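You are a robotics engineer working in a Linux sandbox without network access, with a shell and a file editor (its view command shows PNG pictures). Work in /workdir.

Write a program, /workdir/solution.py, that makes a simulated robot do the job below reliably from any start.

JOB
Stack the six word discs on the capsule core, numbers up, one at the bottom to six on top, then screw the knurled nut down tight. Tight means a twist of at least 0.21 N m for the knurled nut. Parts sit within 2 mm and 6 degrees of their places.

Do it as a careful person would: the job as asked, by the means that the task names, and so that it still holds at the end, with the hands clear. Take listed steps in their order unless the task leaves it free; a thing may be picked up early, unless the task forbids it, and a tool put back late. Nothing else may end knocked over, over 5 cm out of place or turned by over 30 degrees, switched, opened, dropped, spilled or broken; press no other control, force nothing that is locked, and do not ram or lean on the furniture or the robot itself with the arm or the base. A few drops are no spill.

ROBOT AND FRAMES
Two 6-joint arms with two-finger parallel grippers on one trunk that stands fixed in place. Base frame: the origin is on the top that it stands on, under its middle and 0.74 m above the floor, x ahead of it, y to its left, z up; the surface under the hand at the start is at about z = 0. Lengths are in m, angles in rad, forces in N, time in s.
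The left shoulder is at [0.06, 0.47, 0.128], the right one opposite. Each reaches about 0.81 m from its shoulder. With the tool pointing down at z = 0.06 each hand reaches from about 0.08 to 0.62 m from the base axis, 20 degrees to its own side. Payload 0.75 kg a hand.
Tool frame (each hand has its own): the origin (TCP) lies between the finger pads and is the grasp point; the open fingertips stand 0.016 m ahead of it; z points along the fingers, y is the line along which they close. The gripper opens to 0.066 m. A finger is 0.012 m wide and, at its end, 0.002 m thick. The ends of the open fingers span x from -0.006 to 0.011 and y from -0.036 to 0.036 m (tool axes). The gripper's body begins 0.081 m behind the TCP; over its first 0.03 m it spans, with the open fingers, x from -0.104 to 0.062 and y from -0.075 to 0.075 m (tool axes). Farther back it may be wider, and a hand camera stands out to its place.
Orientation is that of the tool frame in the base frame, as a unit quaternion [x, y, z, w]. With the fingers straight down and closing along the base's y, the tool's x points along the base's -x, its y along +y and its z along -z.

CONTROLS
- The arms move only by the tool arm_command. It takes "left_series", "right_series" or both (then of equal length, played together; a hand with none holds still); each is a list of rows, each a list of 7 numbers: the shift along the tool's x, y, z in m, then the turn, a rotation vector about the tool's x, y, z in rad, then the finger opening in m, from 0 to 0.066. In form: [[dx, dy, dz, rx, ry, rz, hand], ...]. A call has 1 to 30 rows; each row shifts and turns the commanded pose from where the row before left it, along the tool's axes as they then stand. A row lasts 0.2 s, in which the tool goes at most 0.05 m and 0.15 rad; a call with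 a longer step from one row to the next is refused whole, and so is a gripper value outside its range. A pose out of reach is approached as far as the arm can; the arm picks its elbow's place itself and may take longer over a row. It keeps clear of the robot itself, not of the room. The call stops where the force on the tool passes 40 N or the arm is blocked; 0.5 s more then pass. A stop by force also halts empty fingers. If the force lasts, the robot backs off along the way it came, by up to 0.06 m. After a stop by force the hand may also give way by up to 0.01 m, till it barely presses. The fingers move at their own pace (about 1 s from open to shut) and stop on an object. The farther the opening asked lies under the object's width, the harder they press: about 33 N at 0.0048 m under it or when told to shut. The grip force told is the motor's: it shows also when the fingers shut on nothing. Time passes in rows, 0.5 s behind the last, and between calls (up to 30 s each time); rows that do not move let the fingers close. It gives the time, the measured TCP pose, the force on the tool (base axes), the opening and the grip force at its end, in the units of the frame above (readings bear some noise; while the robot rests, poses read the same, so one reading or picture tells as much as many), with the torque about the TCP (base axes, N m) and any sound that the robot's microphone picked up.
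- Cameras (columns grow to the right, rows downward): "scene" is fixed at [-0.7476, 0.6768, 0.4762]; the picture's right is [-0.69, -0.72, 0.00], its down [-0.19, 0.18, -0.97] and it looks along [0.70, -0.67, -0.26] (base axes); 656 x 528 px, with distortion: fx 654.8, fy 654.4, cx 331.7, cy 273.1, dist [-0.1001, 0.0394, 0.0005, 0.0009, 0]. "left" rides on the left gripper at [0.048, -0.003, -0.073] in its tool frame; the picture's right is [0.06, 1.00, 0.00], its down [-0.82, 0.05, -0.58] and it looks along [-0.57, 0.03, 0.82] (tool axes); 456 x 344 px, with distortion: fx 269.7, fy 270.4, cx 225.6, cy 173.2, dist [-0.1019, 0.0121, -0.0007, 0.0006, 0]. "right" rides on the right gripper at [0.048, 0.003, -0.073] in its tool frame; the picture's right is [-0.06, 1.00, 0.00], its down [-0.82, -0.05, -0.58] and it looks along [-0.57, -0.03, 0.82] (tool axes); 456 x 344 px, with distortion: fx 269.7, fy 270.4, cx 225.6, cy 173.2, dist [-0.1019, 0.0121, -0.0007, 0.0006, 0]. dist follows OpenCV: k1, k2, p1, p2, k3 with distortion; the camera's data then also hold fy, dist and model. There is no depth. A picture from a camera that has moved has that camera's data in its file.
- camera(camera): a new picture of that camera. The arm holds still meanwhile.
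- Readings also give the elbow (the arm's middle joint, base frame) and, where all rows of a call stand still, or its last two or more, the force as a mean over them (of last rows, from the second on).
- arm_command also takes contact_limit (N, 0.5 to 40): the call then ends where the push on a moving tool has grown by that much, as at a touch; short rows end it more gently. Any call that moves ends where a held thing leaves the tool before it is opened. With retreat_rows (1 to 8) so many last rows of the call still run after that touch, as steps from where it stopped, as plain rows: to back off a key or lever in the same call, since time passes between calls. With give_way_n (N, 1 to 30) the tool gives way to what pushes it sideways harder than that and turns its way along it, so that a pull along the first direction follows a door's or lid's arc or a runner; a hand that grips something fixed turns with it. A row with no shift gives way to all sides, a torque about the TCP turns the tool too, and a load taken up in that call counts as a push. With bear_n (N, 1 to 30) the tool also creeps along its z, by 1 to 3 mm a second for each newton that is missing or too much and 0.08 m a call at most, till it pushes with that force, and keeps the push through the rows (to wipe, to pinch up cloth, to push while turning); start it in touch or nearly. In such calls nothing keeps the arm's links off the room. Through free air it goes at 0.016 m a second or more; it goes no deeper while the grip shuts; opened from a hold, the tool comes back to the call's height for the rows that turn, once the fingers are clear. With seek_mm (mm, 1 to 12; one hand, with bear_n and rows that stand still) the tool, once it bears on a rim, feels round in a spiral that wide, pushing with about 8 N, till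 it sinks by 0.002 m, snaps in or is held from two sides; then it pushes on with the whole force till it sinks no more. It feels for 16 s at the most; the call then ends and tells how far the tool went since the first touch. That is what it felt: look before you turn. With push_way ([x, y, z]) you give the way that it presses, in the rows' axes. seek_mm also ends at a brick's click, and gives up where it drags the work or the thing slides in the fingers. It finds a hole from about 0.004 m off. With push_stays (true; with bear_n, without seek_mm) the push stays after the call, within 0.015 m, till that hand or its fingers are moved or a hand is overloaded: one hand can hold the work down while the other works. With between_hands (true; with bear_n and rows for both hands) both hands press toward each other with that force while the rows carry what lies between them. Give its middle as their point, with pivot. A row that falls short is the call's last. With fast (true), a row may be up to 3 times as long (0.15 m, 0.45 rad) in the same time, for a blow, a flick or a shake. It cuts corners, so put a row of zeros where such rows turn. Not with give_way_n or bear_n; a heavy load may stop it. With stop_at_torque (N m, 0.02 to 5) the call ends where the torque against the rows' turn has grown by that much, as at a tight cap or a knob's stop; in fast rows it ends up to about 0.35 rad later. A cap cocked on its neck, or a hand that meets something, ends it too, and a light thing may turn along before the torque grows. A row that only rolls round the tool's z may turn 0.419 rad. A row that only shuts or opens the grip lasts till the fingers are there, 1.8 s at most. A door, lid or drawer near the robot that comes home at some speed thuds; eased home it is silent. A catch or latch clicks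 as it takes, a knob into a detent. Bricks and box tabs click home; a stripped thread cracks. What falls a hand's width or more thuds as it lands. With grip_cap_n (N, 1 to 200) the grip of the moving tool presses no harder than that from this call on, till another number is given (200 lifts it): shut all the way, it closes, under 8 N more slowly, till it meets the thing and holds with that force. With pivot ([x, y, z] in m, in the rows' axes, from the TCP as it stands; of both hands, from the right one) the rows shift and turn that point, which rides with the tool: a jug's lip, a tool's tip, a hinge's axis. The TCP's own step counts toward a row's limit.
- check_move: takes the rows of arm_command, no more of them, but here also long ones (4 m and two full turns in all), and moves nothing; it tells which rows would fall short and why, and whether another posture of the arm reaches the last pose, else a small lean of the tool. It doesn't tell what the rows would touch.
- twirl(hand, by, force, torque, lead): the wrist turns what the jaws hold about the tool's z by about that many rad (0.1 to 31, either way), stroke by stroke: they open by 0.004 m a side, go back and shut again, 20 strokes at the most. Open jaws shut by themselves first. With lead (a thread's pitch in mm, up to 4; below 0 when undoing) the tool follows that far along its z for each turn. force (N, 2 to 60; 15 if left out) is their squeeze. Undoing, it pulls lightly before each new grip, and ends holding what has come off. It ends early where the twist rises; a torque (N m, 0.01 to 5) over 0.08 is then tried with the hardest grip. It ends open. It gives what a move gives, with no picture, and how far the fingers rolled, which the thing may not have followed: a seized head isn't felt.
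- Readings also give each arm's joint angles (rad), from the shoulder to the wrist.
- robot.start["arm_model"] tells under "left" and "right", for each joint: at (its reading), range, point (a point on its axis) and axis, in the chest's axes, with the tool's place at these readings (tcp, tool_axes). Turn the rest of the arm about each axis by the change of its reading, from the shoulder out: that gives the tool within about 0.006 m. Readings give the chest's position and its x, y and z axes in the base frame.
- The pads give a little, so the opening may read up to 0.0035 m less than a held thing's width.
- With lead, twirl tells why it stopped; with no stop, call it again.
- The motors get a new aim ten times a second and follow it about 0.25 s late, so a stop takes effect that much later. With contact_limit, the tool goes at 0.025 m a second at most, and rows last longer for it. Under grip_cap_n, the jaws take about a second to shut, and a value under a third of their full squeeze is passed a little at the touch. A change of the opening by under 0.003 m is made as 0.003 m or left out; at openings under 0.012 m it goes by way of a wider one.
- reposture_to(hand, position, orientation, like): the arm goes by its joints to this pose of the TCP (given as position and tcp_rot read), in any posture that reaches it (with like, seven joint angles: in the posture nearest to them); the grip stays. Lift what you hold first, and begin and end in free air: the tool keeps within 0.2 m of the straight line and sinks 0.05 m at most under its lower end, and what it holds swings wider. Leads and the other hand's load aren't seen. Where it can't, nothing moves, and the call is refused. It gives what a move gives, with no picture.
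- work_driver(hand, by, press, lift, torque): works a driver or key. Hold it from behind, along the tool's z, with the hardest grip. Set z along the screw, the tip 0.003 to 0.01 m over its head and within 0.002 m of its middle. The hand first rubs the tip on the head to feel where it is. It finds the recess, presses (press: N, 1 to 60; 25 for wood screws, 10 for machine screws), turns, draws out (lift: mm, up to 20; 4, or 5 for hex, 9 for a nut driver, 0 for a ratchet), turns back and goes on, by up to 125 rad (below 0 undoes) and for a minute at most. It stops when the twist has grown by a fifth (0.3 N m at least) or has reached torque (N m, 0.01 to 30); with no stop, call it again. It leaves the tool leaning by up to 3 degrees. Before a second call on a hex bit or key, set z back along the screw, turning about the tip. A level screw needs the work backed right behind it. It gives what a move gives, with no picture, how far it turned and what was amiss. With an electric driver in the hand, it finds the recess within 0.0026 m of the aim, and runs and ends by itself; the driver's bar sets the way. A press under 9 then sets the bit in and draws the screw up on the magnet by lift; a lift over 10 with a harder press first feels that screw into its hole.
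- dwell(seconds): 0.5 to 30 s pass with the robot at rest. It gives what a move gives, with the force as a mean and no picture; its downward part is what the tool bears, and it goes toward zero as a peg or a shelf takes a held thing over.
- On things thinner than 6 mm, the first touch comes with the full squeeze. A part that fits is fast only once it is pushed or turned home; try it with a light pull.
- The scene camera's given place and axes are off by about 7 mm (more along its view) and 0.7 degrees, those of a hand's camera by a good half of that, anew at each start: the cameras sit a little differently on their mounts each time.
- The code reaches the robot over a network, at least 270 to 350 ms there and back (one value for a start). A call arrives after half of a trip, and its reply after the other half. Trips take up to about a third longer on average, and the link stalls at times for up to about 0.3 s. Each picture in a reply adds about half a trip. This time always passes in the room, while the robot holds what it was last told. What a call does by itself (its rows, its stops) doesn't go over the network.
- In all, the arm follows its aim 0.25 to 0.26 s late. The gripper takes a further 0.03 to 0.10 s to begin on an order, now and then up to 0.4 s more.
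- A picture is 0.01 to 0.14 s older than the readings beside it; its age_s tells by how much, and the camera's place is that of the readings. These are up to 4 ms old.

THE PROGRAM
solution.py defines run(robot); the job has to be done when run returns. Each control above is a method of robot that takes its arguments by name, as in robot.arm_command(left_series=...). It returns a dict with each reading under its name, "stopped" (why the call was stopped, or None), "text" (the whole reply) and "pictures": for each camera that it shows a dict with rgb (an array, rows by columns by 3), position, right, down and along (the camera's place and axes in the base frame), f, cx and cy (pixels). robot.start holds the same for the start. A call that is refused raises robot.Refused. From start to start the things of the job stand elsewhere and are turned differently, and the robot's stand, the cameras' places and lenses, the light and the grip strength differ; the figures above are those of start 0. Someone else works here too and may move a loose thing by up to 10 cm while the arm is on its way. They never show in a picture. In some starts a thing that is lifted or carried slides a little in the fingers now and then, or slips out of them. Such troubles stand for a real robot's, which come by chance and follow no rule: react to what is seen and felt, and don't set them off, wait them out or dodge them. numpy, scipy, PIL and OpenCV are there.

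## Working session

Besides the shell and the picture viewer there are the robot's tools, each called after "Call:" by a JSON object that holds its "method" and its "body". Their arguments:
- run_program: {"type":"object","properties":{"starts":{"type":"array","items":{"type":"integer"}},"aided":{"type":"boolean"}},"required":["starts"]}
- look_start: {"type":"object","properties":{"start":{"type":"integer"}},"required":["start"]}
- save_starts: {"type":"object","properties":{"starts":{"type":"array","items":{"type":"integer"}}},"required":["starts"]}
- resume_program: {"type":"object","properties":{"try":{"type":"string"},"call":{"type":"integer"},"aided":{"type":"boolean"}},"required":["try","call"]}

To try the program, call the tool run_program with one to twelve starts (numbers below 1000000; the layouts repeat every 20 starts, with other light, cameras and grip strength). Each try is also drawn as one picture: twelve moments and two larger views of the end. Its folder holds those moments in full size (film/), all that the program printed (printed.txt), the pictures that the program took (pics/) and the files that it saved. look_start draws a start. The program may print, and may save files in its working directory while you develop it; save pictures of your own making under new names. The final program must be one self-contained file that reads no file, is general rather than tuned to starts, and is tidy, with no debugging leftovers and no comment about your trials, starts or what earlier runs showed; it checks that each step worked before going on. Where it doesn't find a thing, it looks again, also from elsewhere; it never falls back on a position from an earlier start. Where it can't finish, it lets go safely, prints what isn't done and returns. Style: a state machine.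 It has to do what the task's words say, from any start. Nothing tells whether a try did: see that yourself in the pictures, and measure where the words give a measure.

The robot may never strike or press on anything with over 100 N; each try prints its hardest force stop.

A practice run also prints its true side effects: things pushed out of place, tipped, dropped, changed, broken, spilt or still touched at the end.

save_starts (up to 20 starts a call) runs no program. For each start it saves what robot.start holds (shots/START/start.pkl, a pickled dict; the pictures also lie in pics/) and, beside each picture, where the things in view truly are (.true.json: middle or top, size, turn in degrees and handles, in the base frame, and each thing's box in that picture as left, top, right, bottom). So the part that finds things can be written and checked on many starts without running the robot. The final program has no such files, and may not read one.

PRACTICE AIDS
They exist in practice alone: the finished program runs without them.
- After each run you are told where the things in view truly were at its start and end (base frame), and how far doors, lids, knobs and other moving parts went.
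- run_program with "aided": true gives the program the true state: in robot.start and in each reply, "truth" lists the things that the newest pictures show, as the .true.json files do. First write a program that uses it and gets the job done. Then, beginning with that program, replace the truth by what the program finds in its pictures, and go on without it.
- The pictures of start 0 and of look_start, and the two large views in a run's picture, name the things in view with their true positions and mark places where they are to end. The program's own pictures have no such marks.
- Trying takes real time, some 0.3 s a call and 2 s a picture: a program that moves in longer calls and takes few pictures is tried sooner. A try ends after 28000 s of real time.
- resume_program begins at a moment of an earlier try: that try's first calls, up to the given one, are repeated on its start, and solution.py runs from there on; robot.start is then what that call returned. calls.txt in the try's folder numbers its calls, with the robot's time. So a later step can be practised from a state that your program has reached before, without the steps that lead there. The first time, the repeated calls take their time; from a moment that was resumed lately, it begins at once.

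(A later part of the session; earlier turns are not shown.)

View /workdir/runs/064_start513/film.png

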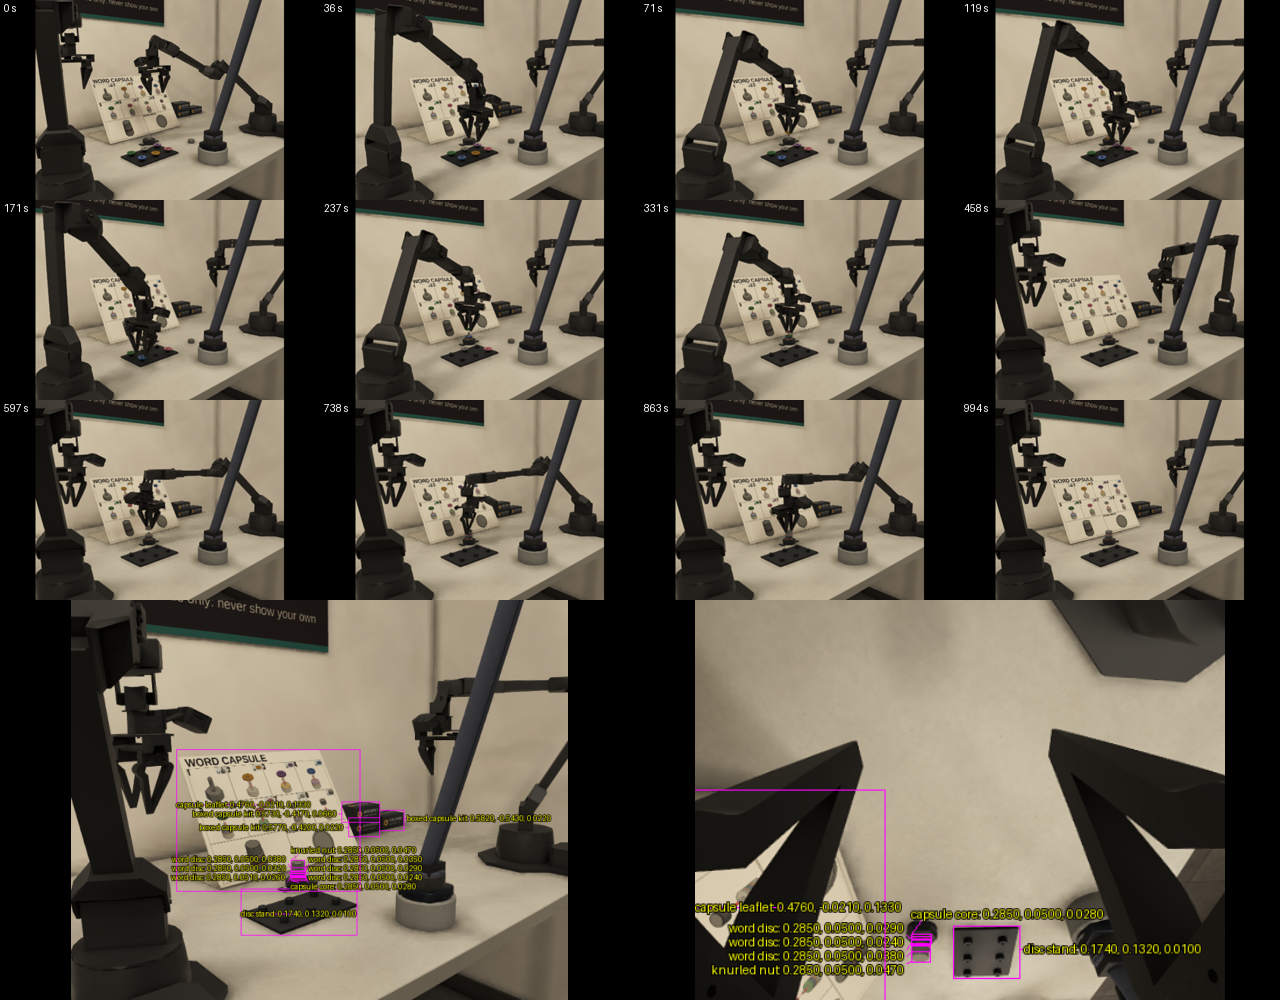

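View /workdir/runs/064_start180/film.png

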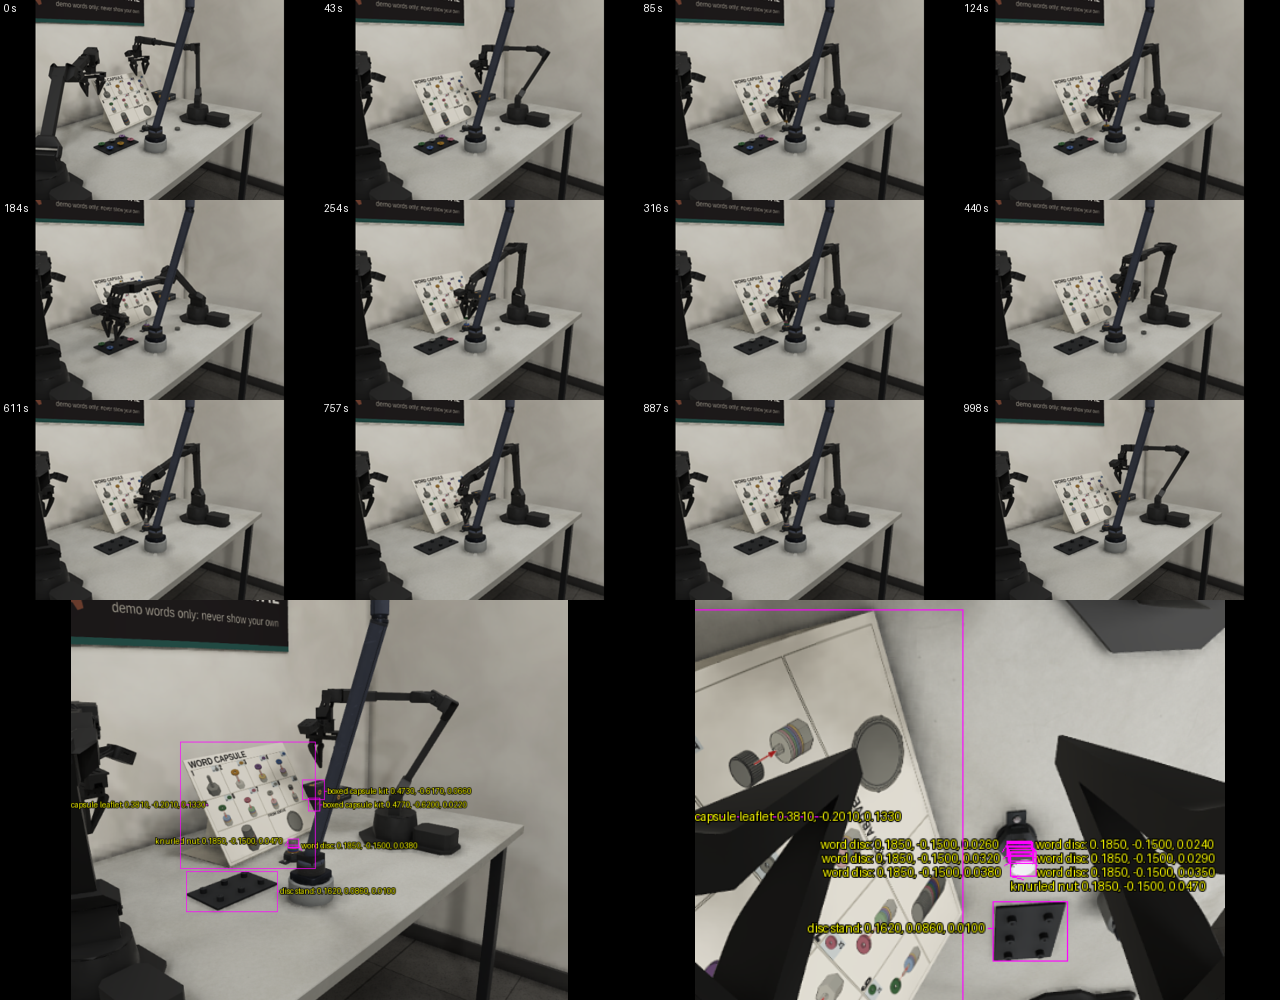

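```bash
cd /workdir && ls runs/064_start513 && for s in 172 173 174 175 176 177 179 180 505 502 513 525; do echo "== $s"; cat runs/064_start$s/printed.txt; done; sed -n 420,900p solution.py
```

```text
calls.txt
film
film.png
pics
printed.txt
solution.py
== 172
Done: six discs are stacked and the nut has taken a twist of about 0.26 N m.
== 173
Done: six discs are stacked and the nut has taken a twist of about 0.35 N m.
== 174
RUN_DOWN, the knurled nut: the fingers do not come to rest around it
Done: six discs are stacked and the nut has taken a twist of about 0.25 N m.
== 175
PICK, the knurled nut: it does not show where it was seen before
Done: six discs are stacked and the nut has taken a twist of about 0.36 N m.
== 176
Done: six discs are stacked and the nut has taken a twist of about 0.30 N m.
== 177
Done: six discs are stacked and the nut has taken a twist of about 0.28 N m.
== 179
Done: six discs are stacked and the nut has taken a twist of about 0.35 N m.
== 180
PICK, disc 3: it does not show under the fingers
CARRY, the knurled nut: stopped in row 7 (right hand): the held thing left the tool; the commanded pose is now the measured one
Done: six discs are stacked and the nut has taken a twist of about 0.29 N m.
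== 505
Done: six discs are stacked and the nut has taken a twist of about 0.34 N m.
== 502
Done: six discs are stacked and the nut has taken a twist of about 0.33 N m.
== 513
CARRY, the knurled nut: stopped in row 6 (right hand): the held thing left the tool; the commanded pose is now the measured one
CARRY, the knurled nut: stopped in row 5 (right hand): the held thing left the tool; the commanded pose is now the measured one
CARRY, the knurled nut: stopped in row 7 (right hand): the held thing left the tool; the commanded pose is now the measured one
RUN_DOWN, the knurled nut: the fingers do not come to rest around it
Done: six discs are stacked and the nut has taken a twist of about 0.28 N m.
== 525
PICK, the knurled nut: it does not show where it was seen before
Done: six discs are stacked and the nut has taken a twist of about 0.29 N m.

def find_holder(picture, top=CORE_SEAT, known=None):
    """The best fit of the holder, or None; near a place where it is known to be, less has to show."""
    fits = []
    for guess in holder_guesses(picture) + [known] * bool(known):
        fit = fit_holder(picture, guess, top, [], (0.03, 0.03, 0.2), 0.012)
        fit = fit_holder(picture, fit.pose, top, [], (0.03, 0.03, 0.1), 0.0)
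        expected = known and flat_distance(fit.pose.position, known.position) < 0.025
        if (fit.support > (0.62 if expected else 0.7) and fit.visible > (0.45 if expected else 0.6)
                and abs(fit.pose.position[2]) < 0.04 and slant(fit.pose.axes) < 0.2):
            fits.append(fit)
    return max(fits, key=lambda fit: fit.support * fit.visible, default=None)


def plumb_holder(picture, pose, top):
    """Refit the holder, taking its lean from the top disc of a stack of this height; None if that does not show."""
    middle, pivot, eye = pose.place(UP * top), pose.place(UP * 0.008), picture.camera.position
    disc = fit_part(picture, DISC, Pose(middle, pose.axes), behind_shaft(picture, pose, top), 0.005, 0.003)
    sight = disc.pose.position - eye
    swing = swing_onto(pose.axes[:, 2], unit(eye + sight * (middle - eye)[2] / sight[2] - pivot))
    fit = fit_holder(picture, Pose(pivot + swing @ (pose.position - pivot), swing @ pose.axes), top, [],
                     (0.015, 0.015, 0.1), 0.0)
    return fit.pose if min(disc.support, fit.support) > LEAST_SUPPORT else None


def behind_shaft(picture, holder, top):
    """The pixels taken by the fingers and by the core's shaft above this height."""
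    return picture.fingers | picture.mask([holder.place(prism(SHAFT_RADIUS, top, CORE_TIP, 12))], 2)


def part_contour(picture, shape, pose, hidden):
    """The rims of a part's face, and the far edges of its walls where these show."""
    points, normals = picture.outline(pose, prism(shape.radius, shape.bevel - shape.height, -shape.bevel))
    wall = points[:, 2] < -shape.bevel - 0.001
    pieces = [picture.outline(pose, ring(shape.radius, -shape.bevel)), (points[wall], normals[wall]),
              picture.outline(pose, ring(shape.inner))]
    if shape is DISC:
        points, normals = picture.outline(pose, ring(shape.inner, -shape.height))
        sight = pose.local(picture.camera.position) - points
        through = np.linalg.norm((points + sight * shape.height / sight[:, 2:])[:, :2], axis=1) < shape.inner
        pieces.append((points[through], normals[through]))
    points, normals = (np.concatenate(column) for column in zip(*pieces))
    keep = picture.shows(picture.project(pose.place(points)), hidden)
    return points[keep], normals[keep], np.zeros(keep.sum()), keep.mean()


def search_part(picture, shape, pose, hidden, across, along, grain=0.8):
    """Try a part within these distances across and along the line of sight.

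    Gives the best place at each distance from the camera, the best of them first.
    """
    points, normals, _, visible = part_contour(picture, shape, pose, hidden)
    if len(points) < 12:
        return [Fit(pose, 0.0, 0.0)]
    size, sight = picture.pixel_size(pose.position), unit(pose.position - picture.camera.position)
    middle = picture.project(pose.position)
    spokes = picture.project(pose.place(points)) - middle
    distance = np.linalg.norm(pose.position - picture.camera.position)
    step = max(grain, across / size / 12)
    steps = np.arange(-int(across / size / step), int(across / size / step) + 1) * step
    shifts, fits = np.stack(np.meshgrid(steps, steps), axis=-1).reshape(-1, 1, 2), []
    for farther in np.linspace(-along, along, 2 * int(along / distance * np.abs(spokes).max() / grain) + 3):
        pixels = middle + spokes * distance / (distance + farther) + shifts
        inner, on, outer = (picture.sample(pixels + offset * normals, True) for offset in (-1.2, 0, 1.2))
        contrast = (cv2.blur(outer - inner, (3, 1)) ** 2).sum(axis=2)
        if shape.bevel:
            contrast += 2 * ((outer + inner - 2 * on) ** 2).sum(axis=2)
        score = np.tanh(np.sqrt(contrast) / (0.035 * picture.level + 6 * picture.grain)).mean(axis=1)
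        shift = picture.camera.axes[:, :2] @ shifts[score.argmax(), 0] * size * (1 + farther / distance)
        fits.append(Fit(Pose(pose.position + sight * farther + shift, pose.axes), float(score.max()), visible))
    return sorted(fits, key=lambda fit: -fit.support)


def fit_part(picture, shape, pose, hidden, across, along, turn_slack=0.01):
    """Fit a disc or the nut near this pose of its face. A bevel shows as a glint rather than an edge."""
    guesses = [fit.pose for fit in search_part(picture, shape, pose, hidden, across, along)[:3]]
    if shape.bevel:
        size = picture.pixel_size(guesses[0].position)
        return search_part(picture, shape, guesses[0], hidden, 1.6 * size, 8 * size, 0.2)[0]
    return max((fit_contour(picture, guess, lambda pose: part_contour(picture, shape, pose, hidden),
                            (2, 1.5, 1.5), 0.003, turn_slack, 0.02) for guess in guesses + [pose]),
               key=lambda fit: fit.support)


def fit_swung(picture, shape, pose, swings, search):
    """The best fit of a part that may be turned from this pose by any of these rotation vectors."""
    fits = [fit_part(picture, shape, Pose(pose.position, turn(swing) @ pose.axes), picture.fingers, search, search, 0.1)
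            for swing in swings]
    return max(fits, key=lambda fit: fit.support - 0.2 * np.linalg.norm(turn_vector(fit.pose.axes @ pose.axes.T)))


def fit_held(picture, shape, pose):
    """Fit a part in the fingers, where it may have slid, or swung about the line of the pinch."""
    fit = fit_part(picture, shape, pose, picture.fingers, 0.003, 0.003, 0.1)
    if fit.support > CLEAR_SUPPORT:
        return fit
    swung = fit_swung(picture, shape, pose, np.outer(np.linspace(-0.4, 0.4, 5), picture.tool.axes[:, 1]), 0.009)
    return swung if swung.support > fit.support + 0.03 else fit


@dataclass
class Face:
    colour: np.ndarray   # against the table's white
    printed: bool
    holed: bool
    streaked: bool       # of several hues, like the leaflet's drawing of the stack


def read_face(picture, pose, hidden):
    """What the round face at this pose looks like."""
    pixels = picture.project(pose.place(np.array([ring(radius) for radius in np.linspace(0.0058, 0.0118, 6)])))
    seen = picture.shows(pixels, hidden)
    if seen.mean() < 0.2:
        return Face(np.zeros(3), False, False, False)
    colours = picture.sample(pixels) / picture.white
    shade = colours.mean(axis=2)
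    middle = (picture.sample(picture.project(pose.place(ring(0.0022)))) / picture.white).mean(axis=1)
    detail = np.abs(shade - (np.roll(shade, 3, axis=1) + np.roll(shade, -3, axis=1)) / 2)
    chroma = np.ptp(colours[seen], axis=1)
    colour = np.median(colours[seen][chroma >= np.median(chroma)], axis=0)
    tints = colours[seen] - shade[seen][:, None]
    least = np.interp(np.linalg.norm(pose.position - picture.camera.position), PRINT_DISTANCES, LEAST_PRINT)
    return Face(colour, bool(np.percentile(detail[seen], 80) > least * max(colour.mean(), 0.05)),
                bool(np.mean(middle < 0.75 * shade[0]) > 0.5),
                bool(np.linalg.norm(tints.mean(axis=0)) < 0.62 * np.linalg.norm(tints, axis=1).mean()))


def stands_alone(picture, pose, colour, hidden):
    """Whether a nut of this colour at this pose is a thing of its own.

    A drawing has lines around it, and a corner of the stand is as dark as much of its surroundings.
    """
    around = (picture.mask([pose.place(prism(0.024, -0.016, 0.002))])
              > (picture.mask([pose.place(prism(0.0155, -0.0145, 0.0))], 3) | hidden))
    detail = np.linalg.norm(cv2.GaussianBlur(picture.crisp, (0, 0), 0.7), axis=2)
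    return (around.sum() > 20 and np.percentile(detail[around], 75) < 0.05 * picture.level
            and max(colour.max(), np.percentile(picture.image[around], 25) / picture.level) > 0.45)


def disc_by_colour(colour):
    """The number of the coloured disc that has this colour; None for a grey."""
    hue, saturation, _ = cv2.cvtColor(np.float32([[colour]]), cv2.COLOR_RGB2HSV)[0, 0]
    if saturation < 0.2:
        return None
    return min(DISC_HUES, key=lambda disc: abs(wrap(np.radians(hue - DISC_HUES[disc]))))


def round_spots(picture, hidden):
    """Rough poses of whatever is round and about as wide as a disc, best first."""
    cell = float(np.clip(0.005 * (picture.camera.position[2] - SEARCH_LEVEL), 0.0008, 0.0014))
    points, colours, seen = picture.plan_view(SEARCH_LEVEL, cell, hidden)
    colours = cv2.GaussianBlur(colours / picture.level, (0, 0), 0.8)
    dx, dy = (cv2.Sobel(colours, cv2.CV_32F, *order, scale=0.125) for order in ((1, 0), (0, 1)))
    weight = (seen / ((dx * dx + dy * dy).sum(axis=2) + 0.025 ** 2)).astype(np.float32)
    cosine, sine = (dx * dx - dy * dy).sum(axis=2) * weight, (2 * dx * dy).sum(axis=2) * weight
    half = int(0.021 / cell)
    x, y = np.meshgrid(np.arange(-half, half + 1) * cell, np.arange(-half, half + 1) * cell)
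    radii, scores, bearing = np.arange(0.0125, 0.0181, 0.0011), [], 2 * np.arctan2(y, x)
    for radius in radii:
        band = np.exp(-0.5 * ((np.hypot(x, y) - radius) / 0.0006) ** 2)
        scores.append(sum(cv2.filter2D(field, -1, band * wave / band.sum(), borderType=cv2.BORDER_CONSTANT)
                          for field, wave in ((cosine, np.cos(bearing)), (sine, np.sin(bearing)))))
    return [points[peak] for peak in strongest(np.max(scores, axis=0), 0.25, int(0.016 / cell), 14)]


def find_offered(picture, shape, expected):
    """Fit a part that the other hand holds out; the two arms' readings may disagree by centimetres."""
    table, view = upright(MEETING * [1, 1, 0] + UP * SEARCH_LEVEL), copy(picture)
    view.camera = table.carry(expected.relative(picture.camera))
    spots = [expected.place(table.local(spot)) for spot in round_spots(view, picture.fingers)]
    fits = [fit_part(picture, shape, Pose(spot, expected.axes), picture.fingers, 0.004, 0.035, 0.1)
            for spot in [expected.position] + spots]
    return max(fits, key=lambda fit: fit.support * fit.visible
               - 20 * np.sum((fit.pose.position - expected.position) ** 2))


def fit_offered(picture, shape, pose):
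    """Refit a part that the other hand holds out, with the way that it faces."""
    for step, search in ((0.16, 0.015), (0.08, 0.004)):
        swings = [np.zeros(3)] + [sign * step * axis for axis in pose.axes.T[:2] for sign in (1, -1)]
        fit = fit_swung(picture, shape, pose, swings, search)
        pose = fit.pose
    return fit


def crowding(picture, place, yaw):
    """How much of the room is dark, and so taken, that the fingers need beside a part at this place."""
    spots = np.array([[side * reach, aside, 0.0] for side in (1, -1)
                      for reach in np.arange(0.018, 0.042, 0.002) for aside in np.arange(-0.014, 0.015, 0.002)])
    weights = np.exp(-np.hypot(abs(spots[:, 0]) - 0.026, spots[:, 1]) / 0.008)
    pixels = picture.project(upright(place, yaw).place(spots))
    dark = picture.sample(pixels).mean(axis=1) < 0.42 * picture.level
    return np.average(np.where(picture.shows(pixels, picture.fingers), dark, 0.1), weights=weights)


@dataclass
class Sighting:
    part: int
    pose: Pose
    overturned: bool
    eye: np.ndarray


def identify(picture, point, hidden, across, due, nut_support):
    """The disc or nut whose upper face lies about this far across the view from a point, or None.

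    A grey face with a hole is the underside of the nut once that is due, and the grey disc before.
    """
    eye = picture.camera.position
    depth = 0.17 * np.linalg.norm(point - eye)
    fit = fit_part(picture, DISC, upright(point), hidden, across, depth)
    face = read_face(picture, fit.pose, hidden)
    grey_disc = due != NUT and fit.support > 0.7 and (face.printed or face.holed)
    part = disc_by_colour(face.colour) or (GREY_DISC if grey_disc else NUT)
    if part in DISC_HUES and face.streaked:
        return None
    overturned = face.holed and due == NUT if part == NUT else not face.printed
    shape = shape_of(part, overturned)
    if part == NUT:
        fit = fit_part(picture, shape, upright(point), hidden, max(across, 0.008), depth)
        face = read_face(picture, fit.pose, hidden)
        likely = face.holed if overturned else fit.support > nut_support and not (face.printed or face.holed)
        if not likely or not stands_alone(picture, fit.pose, face.colour, hidden):
            return None
    underside = fit.pose.position[2] - shape.height
    if fit.support < LEAST_SUPPORT or fit.visible < 0.6 or face.colour.max() < 0.15 or not -0.02 < underside < 0.045:
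        return None
    return Sighting(part, fit.pose, overturned, eye)


def find_parts(picture, hidden, due):
    """Sightings of the discs and the nut that the picture shows."""
    found = [identify(picture, point, hidden, 0.002, due, 0.82) for point in round_spots(picture, hidden)]
    return [sighting for sighting in found if sighting]


# ---------------------------------------------------------------- the arms

class Trouble(Exception):
    """A step did not work; the message tells what was seen or felt."""


class Chain:
    """The kinematics of one arm, by its six driven joints."""

    def __init__(self, model, chest):
        self.driven = [k for k, axis in enumerate(model["axis"]) if any(axis)]
        self.tool = Pose(np.array(model["tcp"]) + chest, proper(np.array(model["tool_axes"]).T))
        self.signs = np.r_[np.ones(5), np.sign(model["axis"][-1] @ self.tool.axes[:, 2])]
        self.rest = self.angles(model["at"])
        self.points = np.array(model["point"])[self.driven] + chest
        self.axes = unit(np.array(model["axis"])[self.driven]) * self.signs[:, None]
        self.lowest, self.highest = np.sort(np.array(model["range"])[self.driven].T * self.signs, axis=0)
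        self.shoulder = self.points[1]
        self.wrist = self.tool.local(self.points[4])

    def angles(self, readings):
        """The driven joints' angles; the last one counts about the tool's z."""
        return np.array(readings)[self.driven] * self.signs

    def room(self, angles):
        """How far the joint nearest to its limit is from it."""
        return float(np.minimum(angles - self.lowest, self.highest - angles).min())

    def forward(self, angles):
        """The tool's pose, and how it moves and turns with each joint."""
        link, axes, points = Pose(np.zeros(3), np.eye(3)), [], []
        for axis, point, angle in zip(self.axes, self.points, angles - self.rest):
            axes.append(link.axes @ axis)
            points.append(link.place(point))
            swing = turn(axis * angle)
            link = link.carry(Pose(point - swing @ point, swing))
        pose = link.carry(self.tool)
        return pose, np.hstack([np.cross(axes, pose.position - np.array(points)), axes]).T

    def inverse(self, pose, angles):
        for _ in range(40):
            now, slopes = self.forward(angles)
            miss = np.r_[pose.position - now.position, turn_vector(pose.axes @ now.axes.T)]
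            step = np.linalg.solve(slopes.T @ slopes + 1e-7 * np.eye(6), slopes.T @ miss)
            angles = angles + step * min(1, 0.25 / max(np.abs(step).max(), 1e-9))
            if np.abs(step).max() < 1e-6:
                break
        return angles

    def stretch(self, pose):
        return float(np.linalg.norm(pose.place(self.wrist) - self.shoulder))

    def within_reach(self, pose):
        """This pose, drawn toward the shoulder as far as the arm needs."""
        span = pose.place(self.wrist) - self.shoulder
        flat = np.hypot(span[0], span[1])
        room = np.sqrt(max(LONGEST_STRETCH ** 2 - span[2] ** 2, 0.0))
        return Pose(pose.position - span * [1, 1, 0] * max(0.0, 1 - room / flat), pose.axes)


def between(start, goal, pace, least=0):
    """Poses on the straight way from start to goal, at most a row's step apart."""
    shift, swing = goal.position - start.position, turn_vector(goal.axes @ start.axes.T)
    count = int(np.ceil(max(np.linalg.norm(shift) / pace, np.linalg.norm(swing) / ROW_TURN, least) - 1e-6))
    return [Pose(start.position + shift * share, turn(swing * share) @ start.axes)
            for share in np.linspace(0, 1, count + 1)[1:]]


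class Arm:
    """One arm with its gripper and camera.

    The hand truly leans a few degrees from its readings. Its pose is given with that lean taken
    out, as far as the pictures have told it.
    """

    def __init__(self, robot, side):
        self.robot, self.side = robot, side
        self.outward = 1 if side == "left" else -1
        self.chain = Chain(robot.start["arm_model"][side], np.array(robot.start["chest position"]))
        self.opening, self.tilt, self.mounts = WIDE_OPEN, np.eye(3), []
        self.read(robot.start)
        self.forget_command()
        self.mount = self.pose.relative(camera_pose(robot.camera(camera=side)["pictures"][side]))

    @property
    def pose(self):
        return Pose(self.reading.position, self.tilt @ self.reading.axes)

    @property
    def sideways(self):
        """Whether the wrist is bent up, as it is with the fingers level."""
        return self.angles[4] < 0

    @property
    def straight(self):
        """Whether the elbow is so straight that drawing the hand in could bend it the wrong way."""
        return self.angles[2] < STRAIGHT_ELBOW

    def read(self, reply):
        self.reading = Pose(np.array(reply[f"{self.side}_position"]),
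                            Rotation.from_quat(reply[f"{self.side}_tcp_rot"]).as_matrix())
        self.angles = self.chain.inverse(self.reading, self.chain.angles(reply[f"{self.side}_joint angles"]))
        self.gap = reply[f"{self.side}_finger_gap"]
        self.force = np.array(reply[f"{self.side}_contact_force"])
        self.moment = np.array(reply[f"{self.side}_moment"])

    def forget_command(self):
        self.command, self.pushing = self.angles, np.full(6, 0.5)

    def look(self):
        data = self.robot.camera(camera=self.side)["pictures"][self.side]
        if self.opening == WIDE_OPEN and len(self.mounts) < 3:
            self.calibrate(Picture(data, self.pose.carry(self.mount), self.pose, self.gap))
        return Picture(data, self.pose.carry(self.mount), self.pose, self.gap)

    def calibrate(self, picture):
        """Learn the camera's place on the hand from a picture of the open fingers."""
        fit = fit_fingers(picture)
        if fit.support > 0.9:
            middle = FINGER_OUTLINE.mean(axis=0) * [1, 0, 1]
            self.mounts.append(self.mount.position + middle - picture.tool.local(fit.pose.place(middle)))
            self.mount = Pose(np.median(self.mounts, axis=0), self.mount.axes)

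    def level(self, seen):
        """Learn the hand's lean from a thing that stands upright; gives that thing's pose anew."""
        local = self.pose.relative(seen)
        self.tilt = swing_onto(seen.axes[:, 2], UP) @ self.tilt
        return self.pose.carry(local)

    def stance(self, lean=0.0):
        """Fingers down and closing along x, leaning away from the shoulder by this much."""
        return turn(UP * -self.outward * np.pi / 2) @ turn([0, -lean, 0]) @ np.diag([-1.0, 1.0, -1.0])

    def dead_bands(self, pose):
        bands = DEAD_BANDS.copy()
        bands[1] *= flat_distance(pose.position, self.chain.shoulder)
        return bands

    def send(self, commands, rest=0, **options):
        """Play joint commands as rows; gives the reason of a stop, or None."""
        aim, rows = self.chain.forward(self.command)[0], []
        for command in commands:
            for pose in between(aim, self.chain.forward(command)[0], ROW_SHIFT, 1):
                step = aim.relative(pose)
                rows.append([*step.position.tolist(), *turn_vector(step.axes).tolist(), self.opening])
                aim = pose
            self.pushing = np.clip(self.pushing + (command - self.command) / self.dead_bands(aim), 0, 1)
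            self.command = command
        rows += [[0.0] * 6 + [self.opening]] * rest
        return self.play(rows, **options)

    def play(self, rows, **options):
        for first in range(0, len(rows), MOST_ROWS):
            reply = self.robot.arm_command(**{f"{self.side}_series": rows[first:first + MOST_ROWS]}, **options)
            self.read(reply)
            if reply["stopped"] or "out of reach" in reply["text"]:
                self.forget_command()
                return reply["stopped"] or f"a pose is out of the {self.side} arm's reach"
        return None

    def glide(self, goals, pace, **options):
        """Go along straight lines through these poses; gives the reason of a stop, or None.

        A joint only moves once its command has crossed a dead band of friction, so the command
        is led ahead on the side toward which the joint is to move. At each corner the arm is
        given time to arrive.
        """
        angles, pushing, start, commands = self.angles, self.pushing, self.reading, []
        lead = self.command - angles + (1 - pushing) * self.dead_bands(start)
        for goal in goals:
            goal = Pose(goal.position, self.tilt.T @ goal.axes)
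            for pose in between(start, goal, pace):
                wanted = self.chain.inverse(self.chain.within_reach(pose), angles)
                if self.chain.room(wanted) < min(0.02, self.chain.room(self.angles) - 0.01):
                    raise Trouble(f"the {self.side} arm cannot take a pose on its way")
                moving = np.abs(wanted - angles) > LEAST_TURNS
                pushing = np.where(moving, wanted > angles, pushing)
                offset = lead - (1 - pushing) * self.dead_bands(pose)
                if not commands:
                    commands.append(angles + offset)
                angles = np.where(moving, wanted, angles)
                commands.append(angles + offset)
            commands += commands[-1:] * 2 * bool(between(start, goal, pace))
            start = goal
        return self.send(commands[:-1], **options)

    def go(self, *goals, pace=0.025):
        stop = self.glide(goals, pace)
        if stop:
            raise Trouble(stop)

    def bend_wrist(self, goal, bend):
        """Go by the joints to a pose, with the wrist bent down (1) or up (-1)."""
        goal = Pose(goal.position, self.tilt.T @ goal.axes)
        angles = self.chain.inverse(goal, np.r_[self.angles[:3], 0.0, bend, 0.0])
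        stop = self.send(np.linspace(self.command, angles, 27)[1:])
        if stop:
            raise Trouble(stop)

    def bend_elbow(self):
        """Tip the tool inward to the wrist's stop and on, which only the elbow can then follow."""
        tipped = np.r_[self.command[:4], self.chain.highest[4], self.command[5]]
        bent = tipped + np.array([0.0, -0.5, 1.0, 0.0, 0.0, 0.0]) * (2 * STRAIGHT_ELBOW - tipped[2])
        self.send(np.linspace(tipped, bent, 12), rest=1)
        if self.straight:
            raise Trouble(f"the {self.side} elbow stays straight")

    def beside_meeting(self):
        """The pose from which the hand turns sideways to meet the other, and to which it turns back."""
        return Pose(MEETING + [0, 0.2 * self.outward, 0.03], self.stance())

    def turn_sideways(self, axes):
        """Point the fingers level toward the place where the hands meet, from its own side."""
        self.travel(self.beside_meeting())
        self.bend_wrist(Pose(MEETING + [0, STAND_OFF * self.outward, 0], axes), -1)

    def travel(self, goal):
        """Go to a pose with the fingers down, by a way that leads over all that lies on the table."""
        if self.sideways:
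            self.go(Pose(self.pose.position * [1, 0, 1] + [0, STAND_OFF * self.outward, 0], self.pose.axes))
            self.bend_wrist(self.beside_meeting(), 1)
        first, last = (Pose(np.r_[pose.position[:2], max(pose.position[2], TRANSIT_HEIGHT)], pose.axes)
                       for pose in (self.pose, goal))
        unwound = Pose(first.position, first.axes @ turn(UP * (np.clip(self.angles[5], -1.5, 1.5) - self.angles[5])))
        self.go(first, unwound, last, goal)

    def rise(self):
        self.travel(Pose(self.pose.position + UP * max(0.0, TRANSIT_HEIGHT - self.pose.position[2]), self.stance()))

    def park(self):
        self.travel(Pose(PARKING * [1, self.outward, 1], self.stance()))

    def nudge(self, shift, rows=1):
        """Shift the command a little."""
        aim = self.chain.forward(self.command)[0]
        poses = [Pose(aim.position + shift * share, aim.axes) for share in np.arange(1, rows + 1) / rows]
        stop = self.send([self.chain.inverse(self.chain.within_reach(pose), self.command) for pose in poses])
        if stop:
            raise Trouble(stop)

    def settle(self, position, across, along):
        """Correct by the readings until the TCP is this near to a place, across and in height."""
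        for _ in range(8):
            miss = position - self.pose.position
            off = np.array([np.hypot(miss[0], miss[1]) / across] * 2 + [abs(miss[2]) / along])
```

```bash
cd /workdir && sed -n 900,1230p solution.py
```

```text
            off = np.array([np.hypot(miss[0], miss[1]) / across] * 2 + [abs(miss[2]) / along])
            if off.max() < 1:
                return True
            shift = np.clip(miss, -0.004, 0.004) * (off > 0.5)
            if self.force[2] > BEARING_FORCE:
                if miss[2] < -along:
                    break
                shift[2] = max(shift[2], 0.0007 * (self.force[2] > PRESSING_FORCE))
            self.nudge(shift)
        return False

    def roll(self, angle, step=ROW_ROLL, rest=0, **options):
        """Turn the wrist alone; gives the reason of a stop, or None."""
        count = max(1, int(np.ceil(abs(angle) / step)))
        self.command = self.command + np.eye(6)[5] * angle
        rows = [[0.0] * 5 + [angle / count, self.opening]] * count + [[0.0] * 6 + [self.opening]] * rest
        return self.play(rows, **options)

    def feel_for_hole(self):
        """Press the held part on what it rests on, and rub it about until it drops in."""
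        self.send([], rest=2, bear_n=4, seek_mm=8)
        self.forget_command()

    def grip(self, opening, **options):
        self.opening = opening
        self.send([], rest=1, **options)

    def grips(self, shape):
        return self.opening == 0 and -0.0045 < self.gap - 2 * shape.radius < 0.002


# ---------------------------------------------------------------- the job

class State(Enum):
    PREPARE = auto()
    FIND_CORE = auto()
    FIND_PART = auto()
    PICK = auto()
    TURN_OVER = auto()
    CARRY = auto()
    ALIGN = auto()
    THREAD_DISC = auto()
    SEAT_NUT = auto()
    RUN_DOWN = auto()
    TIGHTEN = auto()
    INSPECT = auto()
    SET_DOWN = auto()
    RECOVER = auto()
    FINISH = auto()
    END = auto()


class Job:
    """The state machine. Each state does its step, checks it and gives the next state."""

    def __init__(self, robot):
        self.robot = robot
        self.arms, self.arm, self.lean = [], None, 0.0
        self.holder, self.viewed = None, None     # the holder's pose; the arm and lean that measured it
        self.sightings, self.hints = [], []       # parts seen so far; places worth a look
        self.refuted = []                         # places where a close look did not find the part
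        self.part, self.tries = 1, 0              # the part that is due; failed tries at it
        self.target, self.held = None, None       # its pose where it lies; in the tool frame
        self.overturned = False                   # whether its underside is up
        self.yaws = []                            # turns of the hand with which it could not be taken
        self.approaches, self.places = 0, []      # its failed approaches; where parts were taken
        self.strokes, self.twists = 0, []         # strokes at the nut; twists that it has taken
        self.tops, self.done = [], False          # the nut's heights at each grip; whether it is tight

    @property
    def shape(self):
        return shape_of(self.part, self.overturned)

    def run(self):
        steps = {
            State.PREPARE: self.prepare,
            State.FIND_CORE: self.find_core,
            State.FIND_PART: self.find_part,
            State.PICK: self.pick,
            State.TURN_OVER: self.turn_over,
            State.CARRY: self.carry,
            State.ALIGN: self.align,
            State.THREAD_DISC: self.thread_disc,
            State.SEAT_NUT: self.seat_nut,
            State.RUN_DOWN: self.run_down,
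            State.TIGHTEN: self.tighten,
            State.INSPECT: self.inspect,
            State.SET_DOWN: self.set_down,
            State.RECOVER: self.recover,
            State.FINISH: self.finish,
        }
        state = State.PREPARE
        while state is not State.END:
            try:
                state = steps[state]()
            except (Trouble, self.robot.Refused) as trouble:
                print(f"{state.name}, {part_name(self.part)}: {trouble}")
                self.tries += 1
                state = State.RECOVER if self.tries < MOST_TRIES else State.FINISH

    # ------------------------------------------------------------ finding things

    def prepare(self):
        """Draw both hands back from the leaflet and to their sides, where they overlook the table."""
        self.arms = self.arms or [Arm(self.robot, side) for side in ("left", "right")]
        for arm in self.arms:
            self.arm = arm
            if arm.straight:
                arm.bend_elbow()
            x, y, z = arm.pose.position
            arm.go(Pose(np.array([min(x, PARKING[0]), y, max(z, PARKING[2])]), arm.pose.axes))
            arm.park()
        return State.FIND_CORE

    def find_core(self):
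        pictures = [arm.look() for arm in self.arms]
        fits = [find_holder(picture) for picture in pictures]
        for arm, position in self.sweep():
            if any(fits):
                break
            fits = [find_holder(self.look_from(arm, position))]
        if not any(fits):
            raise Trouble("the core's holder is nowhere to be seen")
        self.holder = max(filter(None, fits), key=lambda fit: fit.support * fit.visible).pose
        for picture in pictures:
            self.note(picture)
        return State.FIND_PART

    def find_part(self):
        """Look about until two views agree on where the part lies, then choose the arm for it."""
        sweep, followed = self.sweep(), []
        while (sighting := self.confirmed_sighting()) is None:
            hints = self.hints + [seen.pose.position for seen in reversed(self.sightings) if seen.part == self.part]
            hints = [hint for hint in hints if all(flat_distance(hint, other) > 0.03 for other in followed)]
            if hints and len(followed) < 6:
                followed.append(hints[0])
                views = self.views_of(hints[0])
            elif sweep:
                views = [sweep.pop(0)]
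            else:
                self.refuted = []
                raise Trouble("it is nowhere to be seen")
            for arm, position in views:
                self.note(self.look_from(arm, position))
        self.target, self.hints = sighting.pose, []
        for _ in range(2):
            leans = {arm: self.lean_for(arm) for arm in self.arms}
            self.use(min(self.arms, key=lambda arm: leans[arm] - 0.05 * (arm is self.arm)))
            self.lean = leans[self.arm]
            if self.viewed != (self.arm, self.lean):
                picture = self.view_core()
                self.plumb(picture)
                self.note(picture)
        return State.PICK

    def sweep(self):
        """Viewpoints that together cover the table, as pairs of an arm and a position; other ones at each try."""
        return [(arm, np.array([(0.22, 0.18, 0.25)[self.tries % 3], y * arm.outward, 0.2]))
                for arm in sorted(self.arms, key=lambda arm: arm is not self.arm)
                for y in np.linspace(0.02, 0.47, 7)]

    def views_of(self, point):
        """Two viewpoints that look inward onto a place, clear of the robot and of where the leaflet may stand."""
        arm = self.arm if point[1] * self.arm.outward > -0.03 else self.arms[int(point[1] < 0)]
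        ys = min(point[1] * arm.outward, 0.44) + np.array([0.07, 0.0])
        xs = np.clip(point[0], np.interp(ys, VIEW_YS, NEAREST_VIEW_XS), 0.26)
        return [(arm, np.array([x, y * arm.outward, 0.17])) for x, y in zip(xs, ys)]

    def look_from(self, arm, position):
        self.use(arm)
        arm.travel(Pose(position, arm.stance()))
        return arm.look()

    def use(self, arm):
        if arm is not self.arm:
            self.arm.park()
            self.arm = arm

    def behind_core(self, picture):
        """The pixels taken by the fingers, by the holder, and by the core and what is on it."""
        solids = HOLDER_SOLIDS + [prism(0.018, 0.012, CORE_TIP)]
        return picture.fingers | picture.mask([self.holder.place(solid) for solid in solids], 2)

    def note(self, picture):
        found = [seen for seen in find_parts(picture, self.behind_core(picture), self.part)
                 if flat_distance(seen.pose.position, self.holder.position) > 0.02]
        self.sightings += found
        return found

    def confirmed_sighting(self):
        """The latest sighting of the part that a view from elsewhere bears out, or None."""
        sightings = [seen for seen in self.sightings if seen.part == self.part
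                     and sum(flat_distance(seen.pose.position, place) < 0.03 for place in self.refuted) < 2]
        for seen in reversed(sightings):
            if any(np.linalg.norm(other.eye - seen.eye) > 0.04
                   and np.linalg.norm(other.pose.position - seen.pose.position) < 0.025 for other in sightings):
                return seen
        return None

    def forget(self, place):
        self.sightings = [seen for seen in self.sightings
                          if seen.part != self.part or flat_distance(seen.pose.position, place) > 0.04]
        self.hints.append(place)

    def lean_for(self, arm):
        """The least lean of the tool with which this arm reaches both the part and the core."""
        places = (self.target.position + UP * 0.03, self.holder.position * [1, 1, 0] + UP * 0.075)
        for lean in np.arange(0, MOST_LEAN, 0.04):
            if all(arm.chain.stretch(Pose(place, arm.stance(lean))) < EASY_STRETCH for place in places):
                return float(lean)
        return MOST_LEAN

    def view_core(self):
        """Look at the core from above and measure its holder afresh; gives the picture."""
        arm = self.arm
        for aside, height in np.roll([(0.03, 0.11), (0.0, 0.14), (0.05, 0.13)], -self.tries, axis=0):
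            arm.travel(Pose(self.holder.position * [1, 1, 0] + [0, aside * arm.outward, height], arm.stance(self.lean)))
            picture = arm.look()
            fit = find_holder(picture, self.stack_top() + self.shape.height, self.holder)
            if fit:
                self.level(picture, fit.pose)
                return picture
        raise Trouble("the core's holder does not show from above")

    def level(self, picture, holder):
        """Learn the hand's lean from the holder as this picture shows it."""
        arm = self.arm
        self.holder, self.viewed = arm.level(holder), (arm, self.lean)
        picture.camera, picture.tool = arm.pose.carry(arm.mount), arm.pose

    def plumb(self, picture):
        """Let the top of the stack tell the holder's lean, as the stack hides ever more of the holder."""
        holder = self.part > 3 and plumb_holder(picture, self.holder, self.stack_top())
        if holder:
            self.level(picture, holder)

    def track_holder(self, picture, cover, search):
        """Refit the holder, of which the stack and this solid hide some."""
        fit = fit_holder(picture, self.holder, self.stack_top(), [cover], 0.0005, search)
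        if fit.support < 0.42:
            raise Trouble("the core's holder does not show clearly")
        self.holder = Pose(fit.pose.position, self.holder.axes)

    def stack_top(self):
        """The height on which the part that is due will rest."""
        return CORE_SEAT + DISC.height * (self.part - 1)

    # ------------------------------------------------------------ fetching a part

    def pick(self):
        arm, hold = self.arm, NUT_HOLD if self.part == NUT else POST_HOLD
        arm.opening = PICK_OPENING
        arm.travel(self.grasp(arm.stance(self.lean), hold, UP * (0.07 - self.target.position[2])))
        picture = arm.look()
        self.recognise(picture)
        self.lean = max(self.lean, self.lean_for(arm))
        if self.part != NUT and self.target.position[2] < self.holder.position[2] + 0.013:
            hold = TABLE_HOLD
        self.yaws.append(0.0 if hold is POST_HOLD and not self.yaws else self.free_yaw(picture, hold))
        self.take(arm, self.shape, turn(UP * self.yaws[-1]) @ arm.stance(self.lean), hold, UP)
        self.held, self.yaws = arm.pose.relative(self.target), []
        self.places.append(self.target.position)
        self.track_held(arm.look())
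        return State.CARRY

    def free_yaw(self, picture, hold):
        """The turn of the hand that is within reach, leaves the fingers the most room and is unlike those that failed.

        It mostly swings the camera's bracket toward the robot, away from the leaflet.
        """
        arm, place = self.arm, self.target.place(-UP * self.shape.height)

        def cost(yaw):
            stretch = arm.chain.stretch(self.grasp(turn(UP * yaw) @ arm.stance(self.lean), hold, UP * 0.02))
            return (crowding(picture, place, yaw) + 0.02 * abs(yaw) + 50 * max(0.0, stretch - EASY_STRETCH)
                    + 0.15 * sum(np.cos(yaw - failed) ** 8 for failed in self.yaws))

        return min(-arm.outward * np.radians(np.arange(-40, 140, 10)), key=cost)

    def grasp(self, stance, hold, offset=0.0):
        """The tool's pose with the target at this place in the fingers, or so far off it."""
        return Pose(self.target.position + offset - stance @ hold, stance)

    def take(self, arm, shape, stance, hold, way):
        """Steer the open fingers around the target by sight, coming from this direction, and shut them."""
        def grasp(distance=0.0):
            return self.grasp(stance, hold, way * distance)

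        def check(distance, slack):
            miss = arm.pose.position - grasp(distance).position
            bearing = arm.force @ way > BEARING_FORCE
            if np.linalg.norm(np.cross(miss, way)) > slack or miss @ way > (0.004 if bearing else 2 * slack):
                raise Trouble("something is in the fingers' way")

        short = FINGERTIP - hold[2] + 0.006
        arm.go(grasp(0.035), grasp(short), pace=0.012)
        check(short, 0.01)
        self.track_target(arm.look(), shape, 0.008)
        arm.go(grasp(), pace=0.006)
        arm.settle(grasp().position, 0.0012, 0.0015)
        self.track_target(arm.look(), shape, 0.004)
        if not arm.settle(grasp().position, 0.0012, 0.0015):
            arm.settle(grasp().position, 0.003, 0.0025)
        check(0.0, 0.004)
        arm.grip(0.0, grip_cap_n=FULL_SQUEEZE)
        self.forget(self.target.position)
        if not arm.grips(shape):
            raise Trouble(f"the fingers shut to {arm.gap * 1000:.0f} mm")

    def recognise(self, picture):
        """Make sure from close by that the target is the part that is due, and see which side is up."""
        expected = self.target.position
        self.forget(expected)
        nearest = identify(picture, expected, self.behind_core(picture), 0.015, self.part, LEAST_SUPPORT)
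        for seen in self.note(picture) + [nearest]:
            if seen and seen.part == self.part and flat_distance(seen.pose.position, expected) < 0.035:
                self.target, self.overturned = seen.pose, seen.overturned
                return
        self.refuted.append(expected)
        raise Trouble("it does not show where it was seen before")

    def turn_over(self):
        """Hold the part out sideways, and let the other hand take it from its other side."""
        giver, taker = self.arm, self.arms[self.arm is self.arms[0]]
        shape, hold = shape_of(self.part), NUT_HOLD if self.part == NUT else POST_HOLD
        giver.turn_sideways(giver.stance(np.pi / 2))
        giver.go(Pose(MEETING, giver.stance(np.pi / 2)))
        self.track_held(giver.look())
        shown = giver.pose.carry(self.held)
        self.target = shown.carry(Pose(-UP * self.shape.height, np.diag([1.0, -1.0, -1.0])))
        stance = taker.stance(np.pi / 2) @ turn(UP * -taker.outward * np.pi / 2)
```

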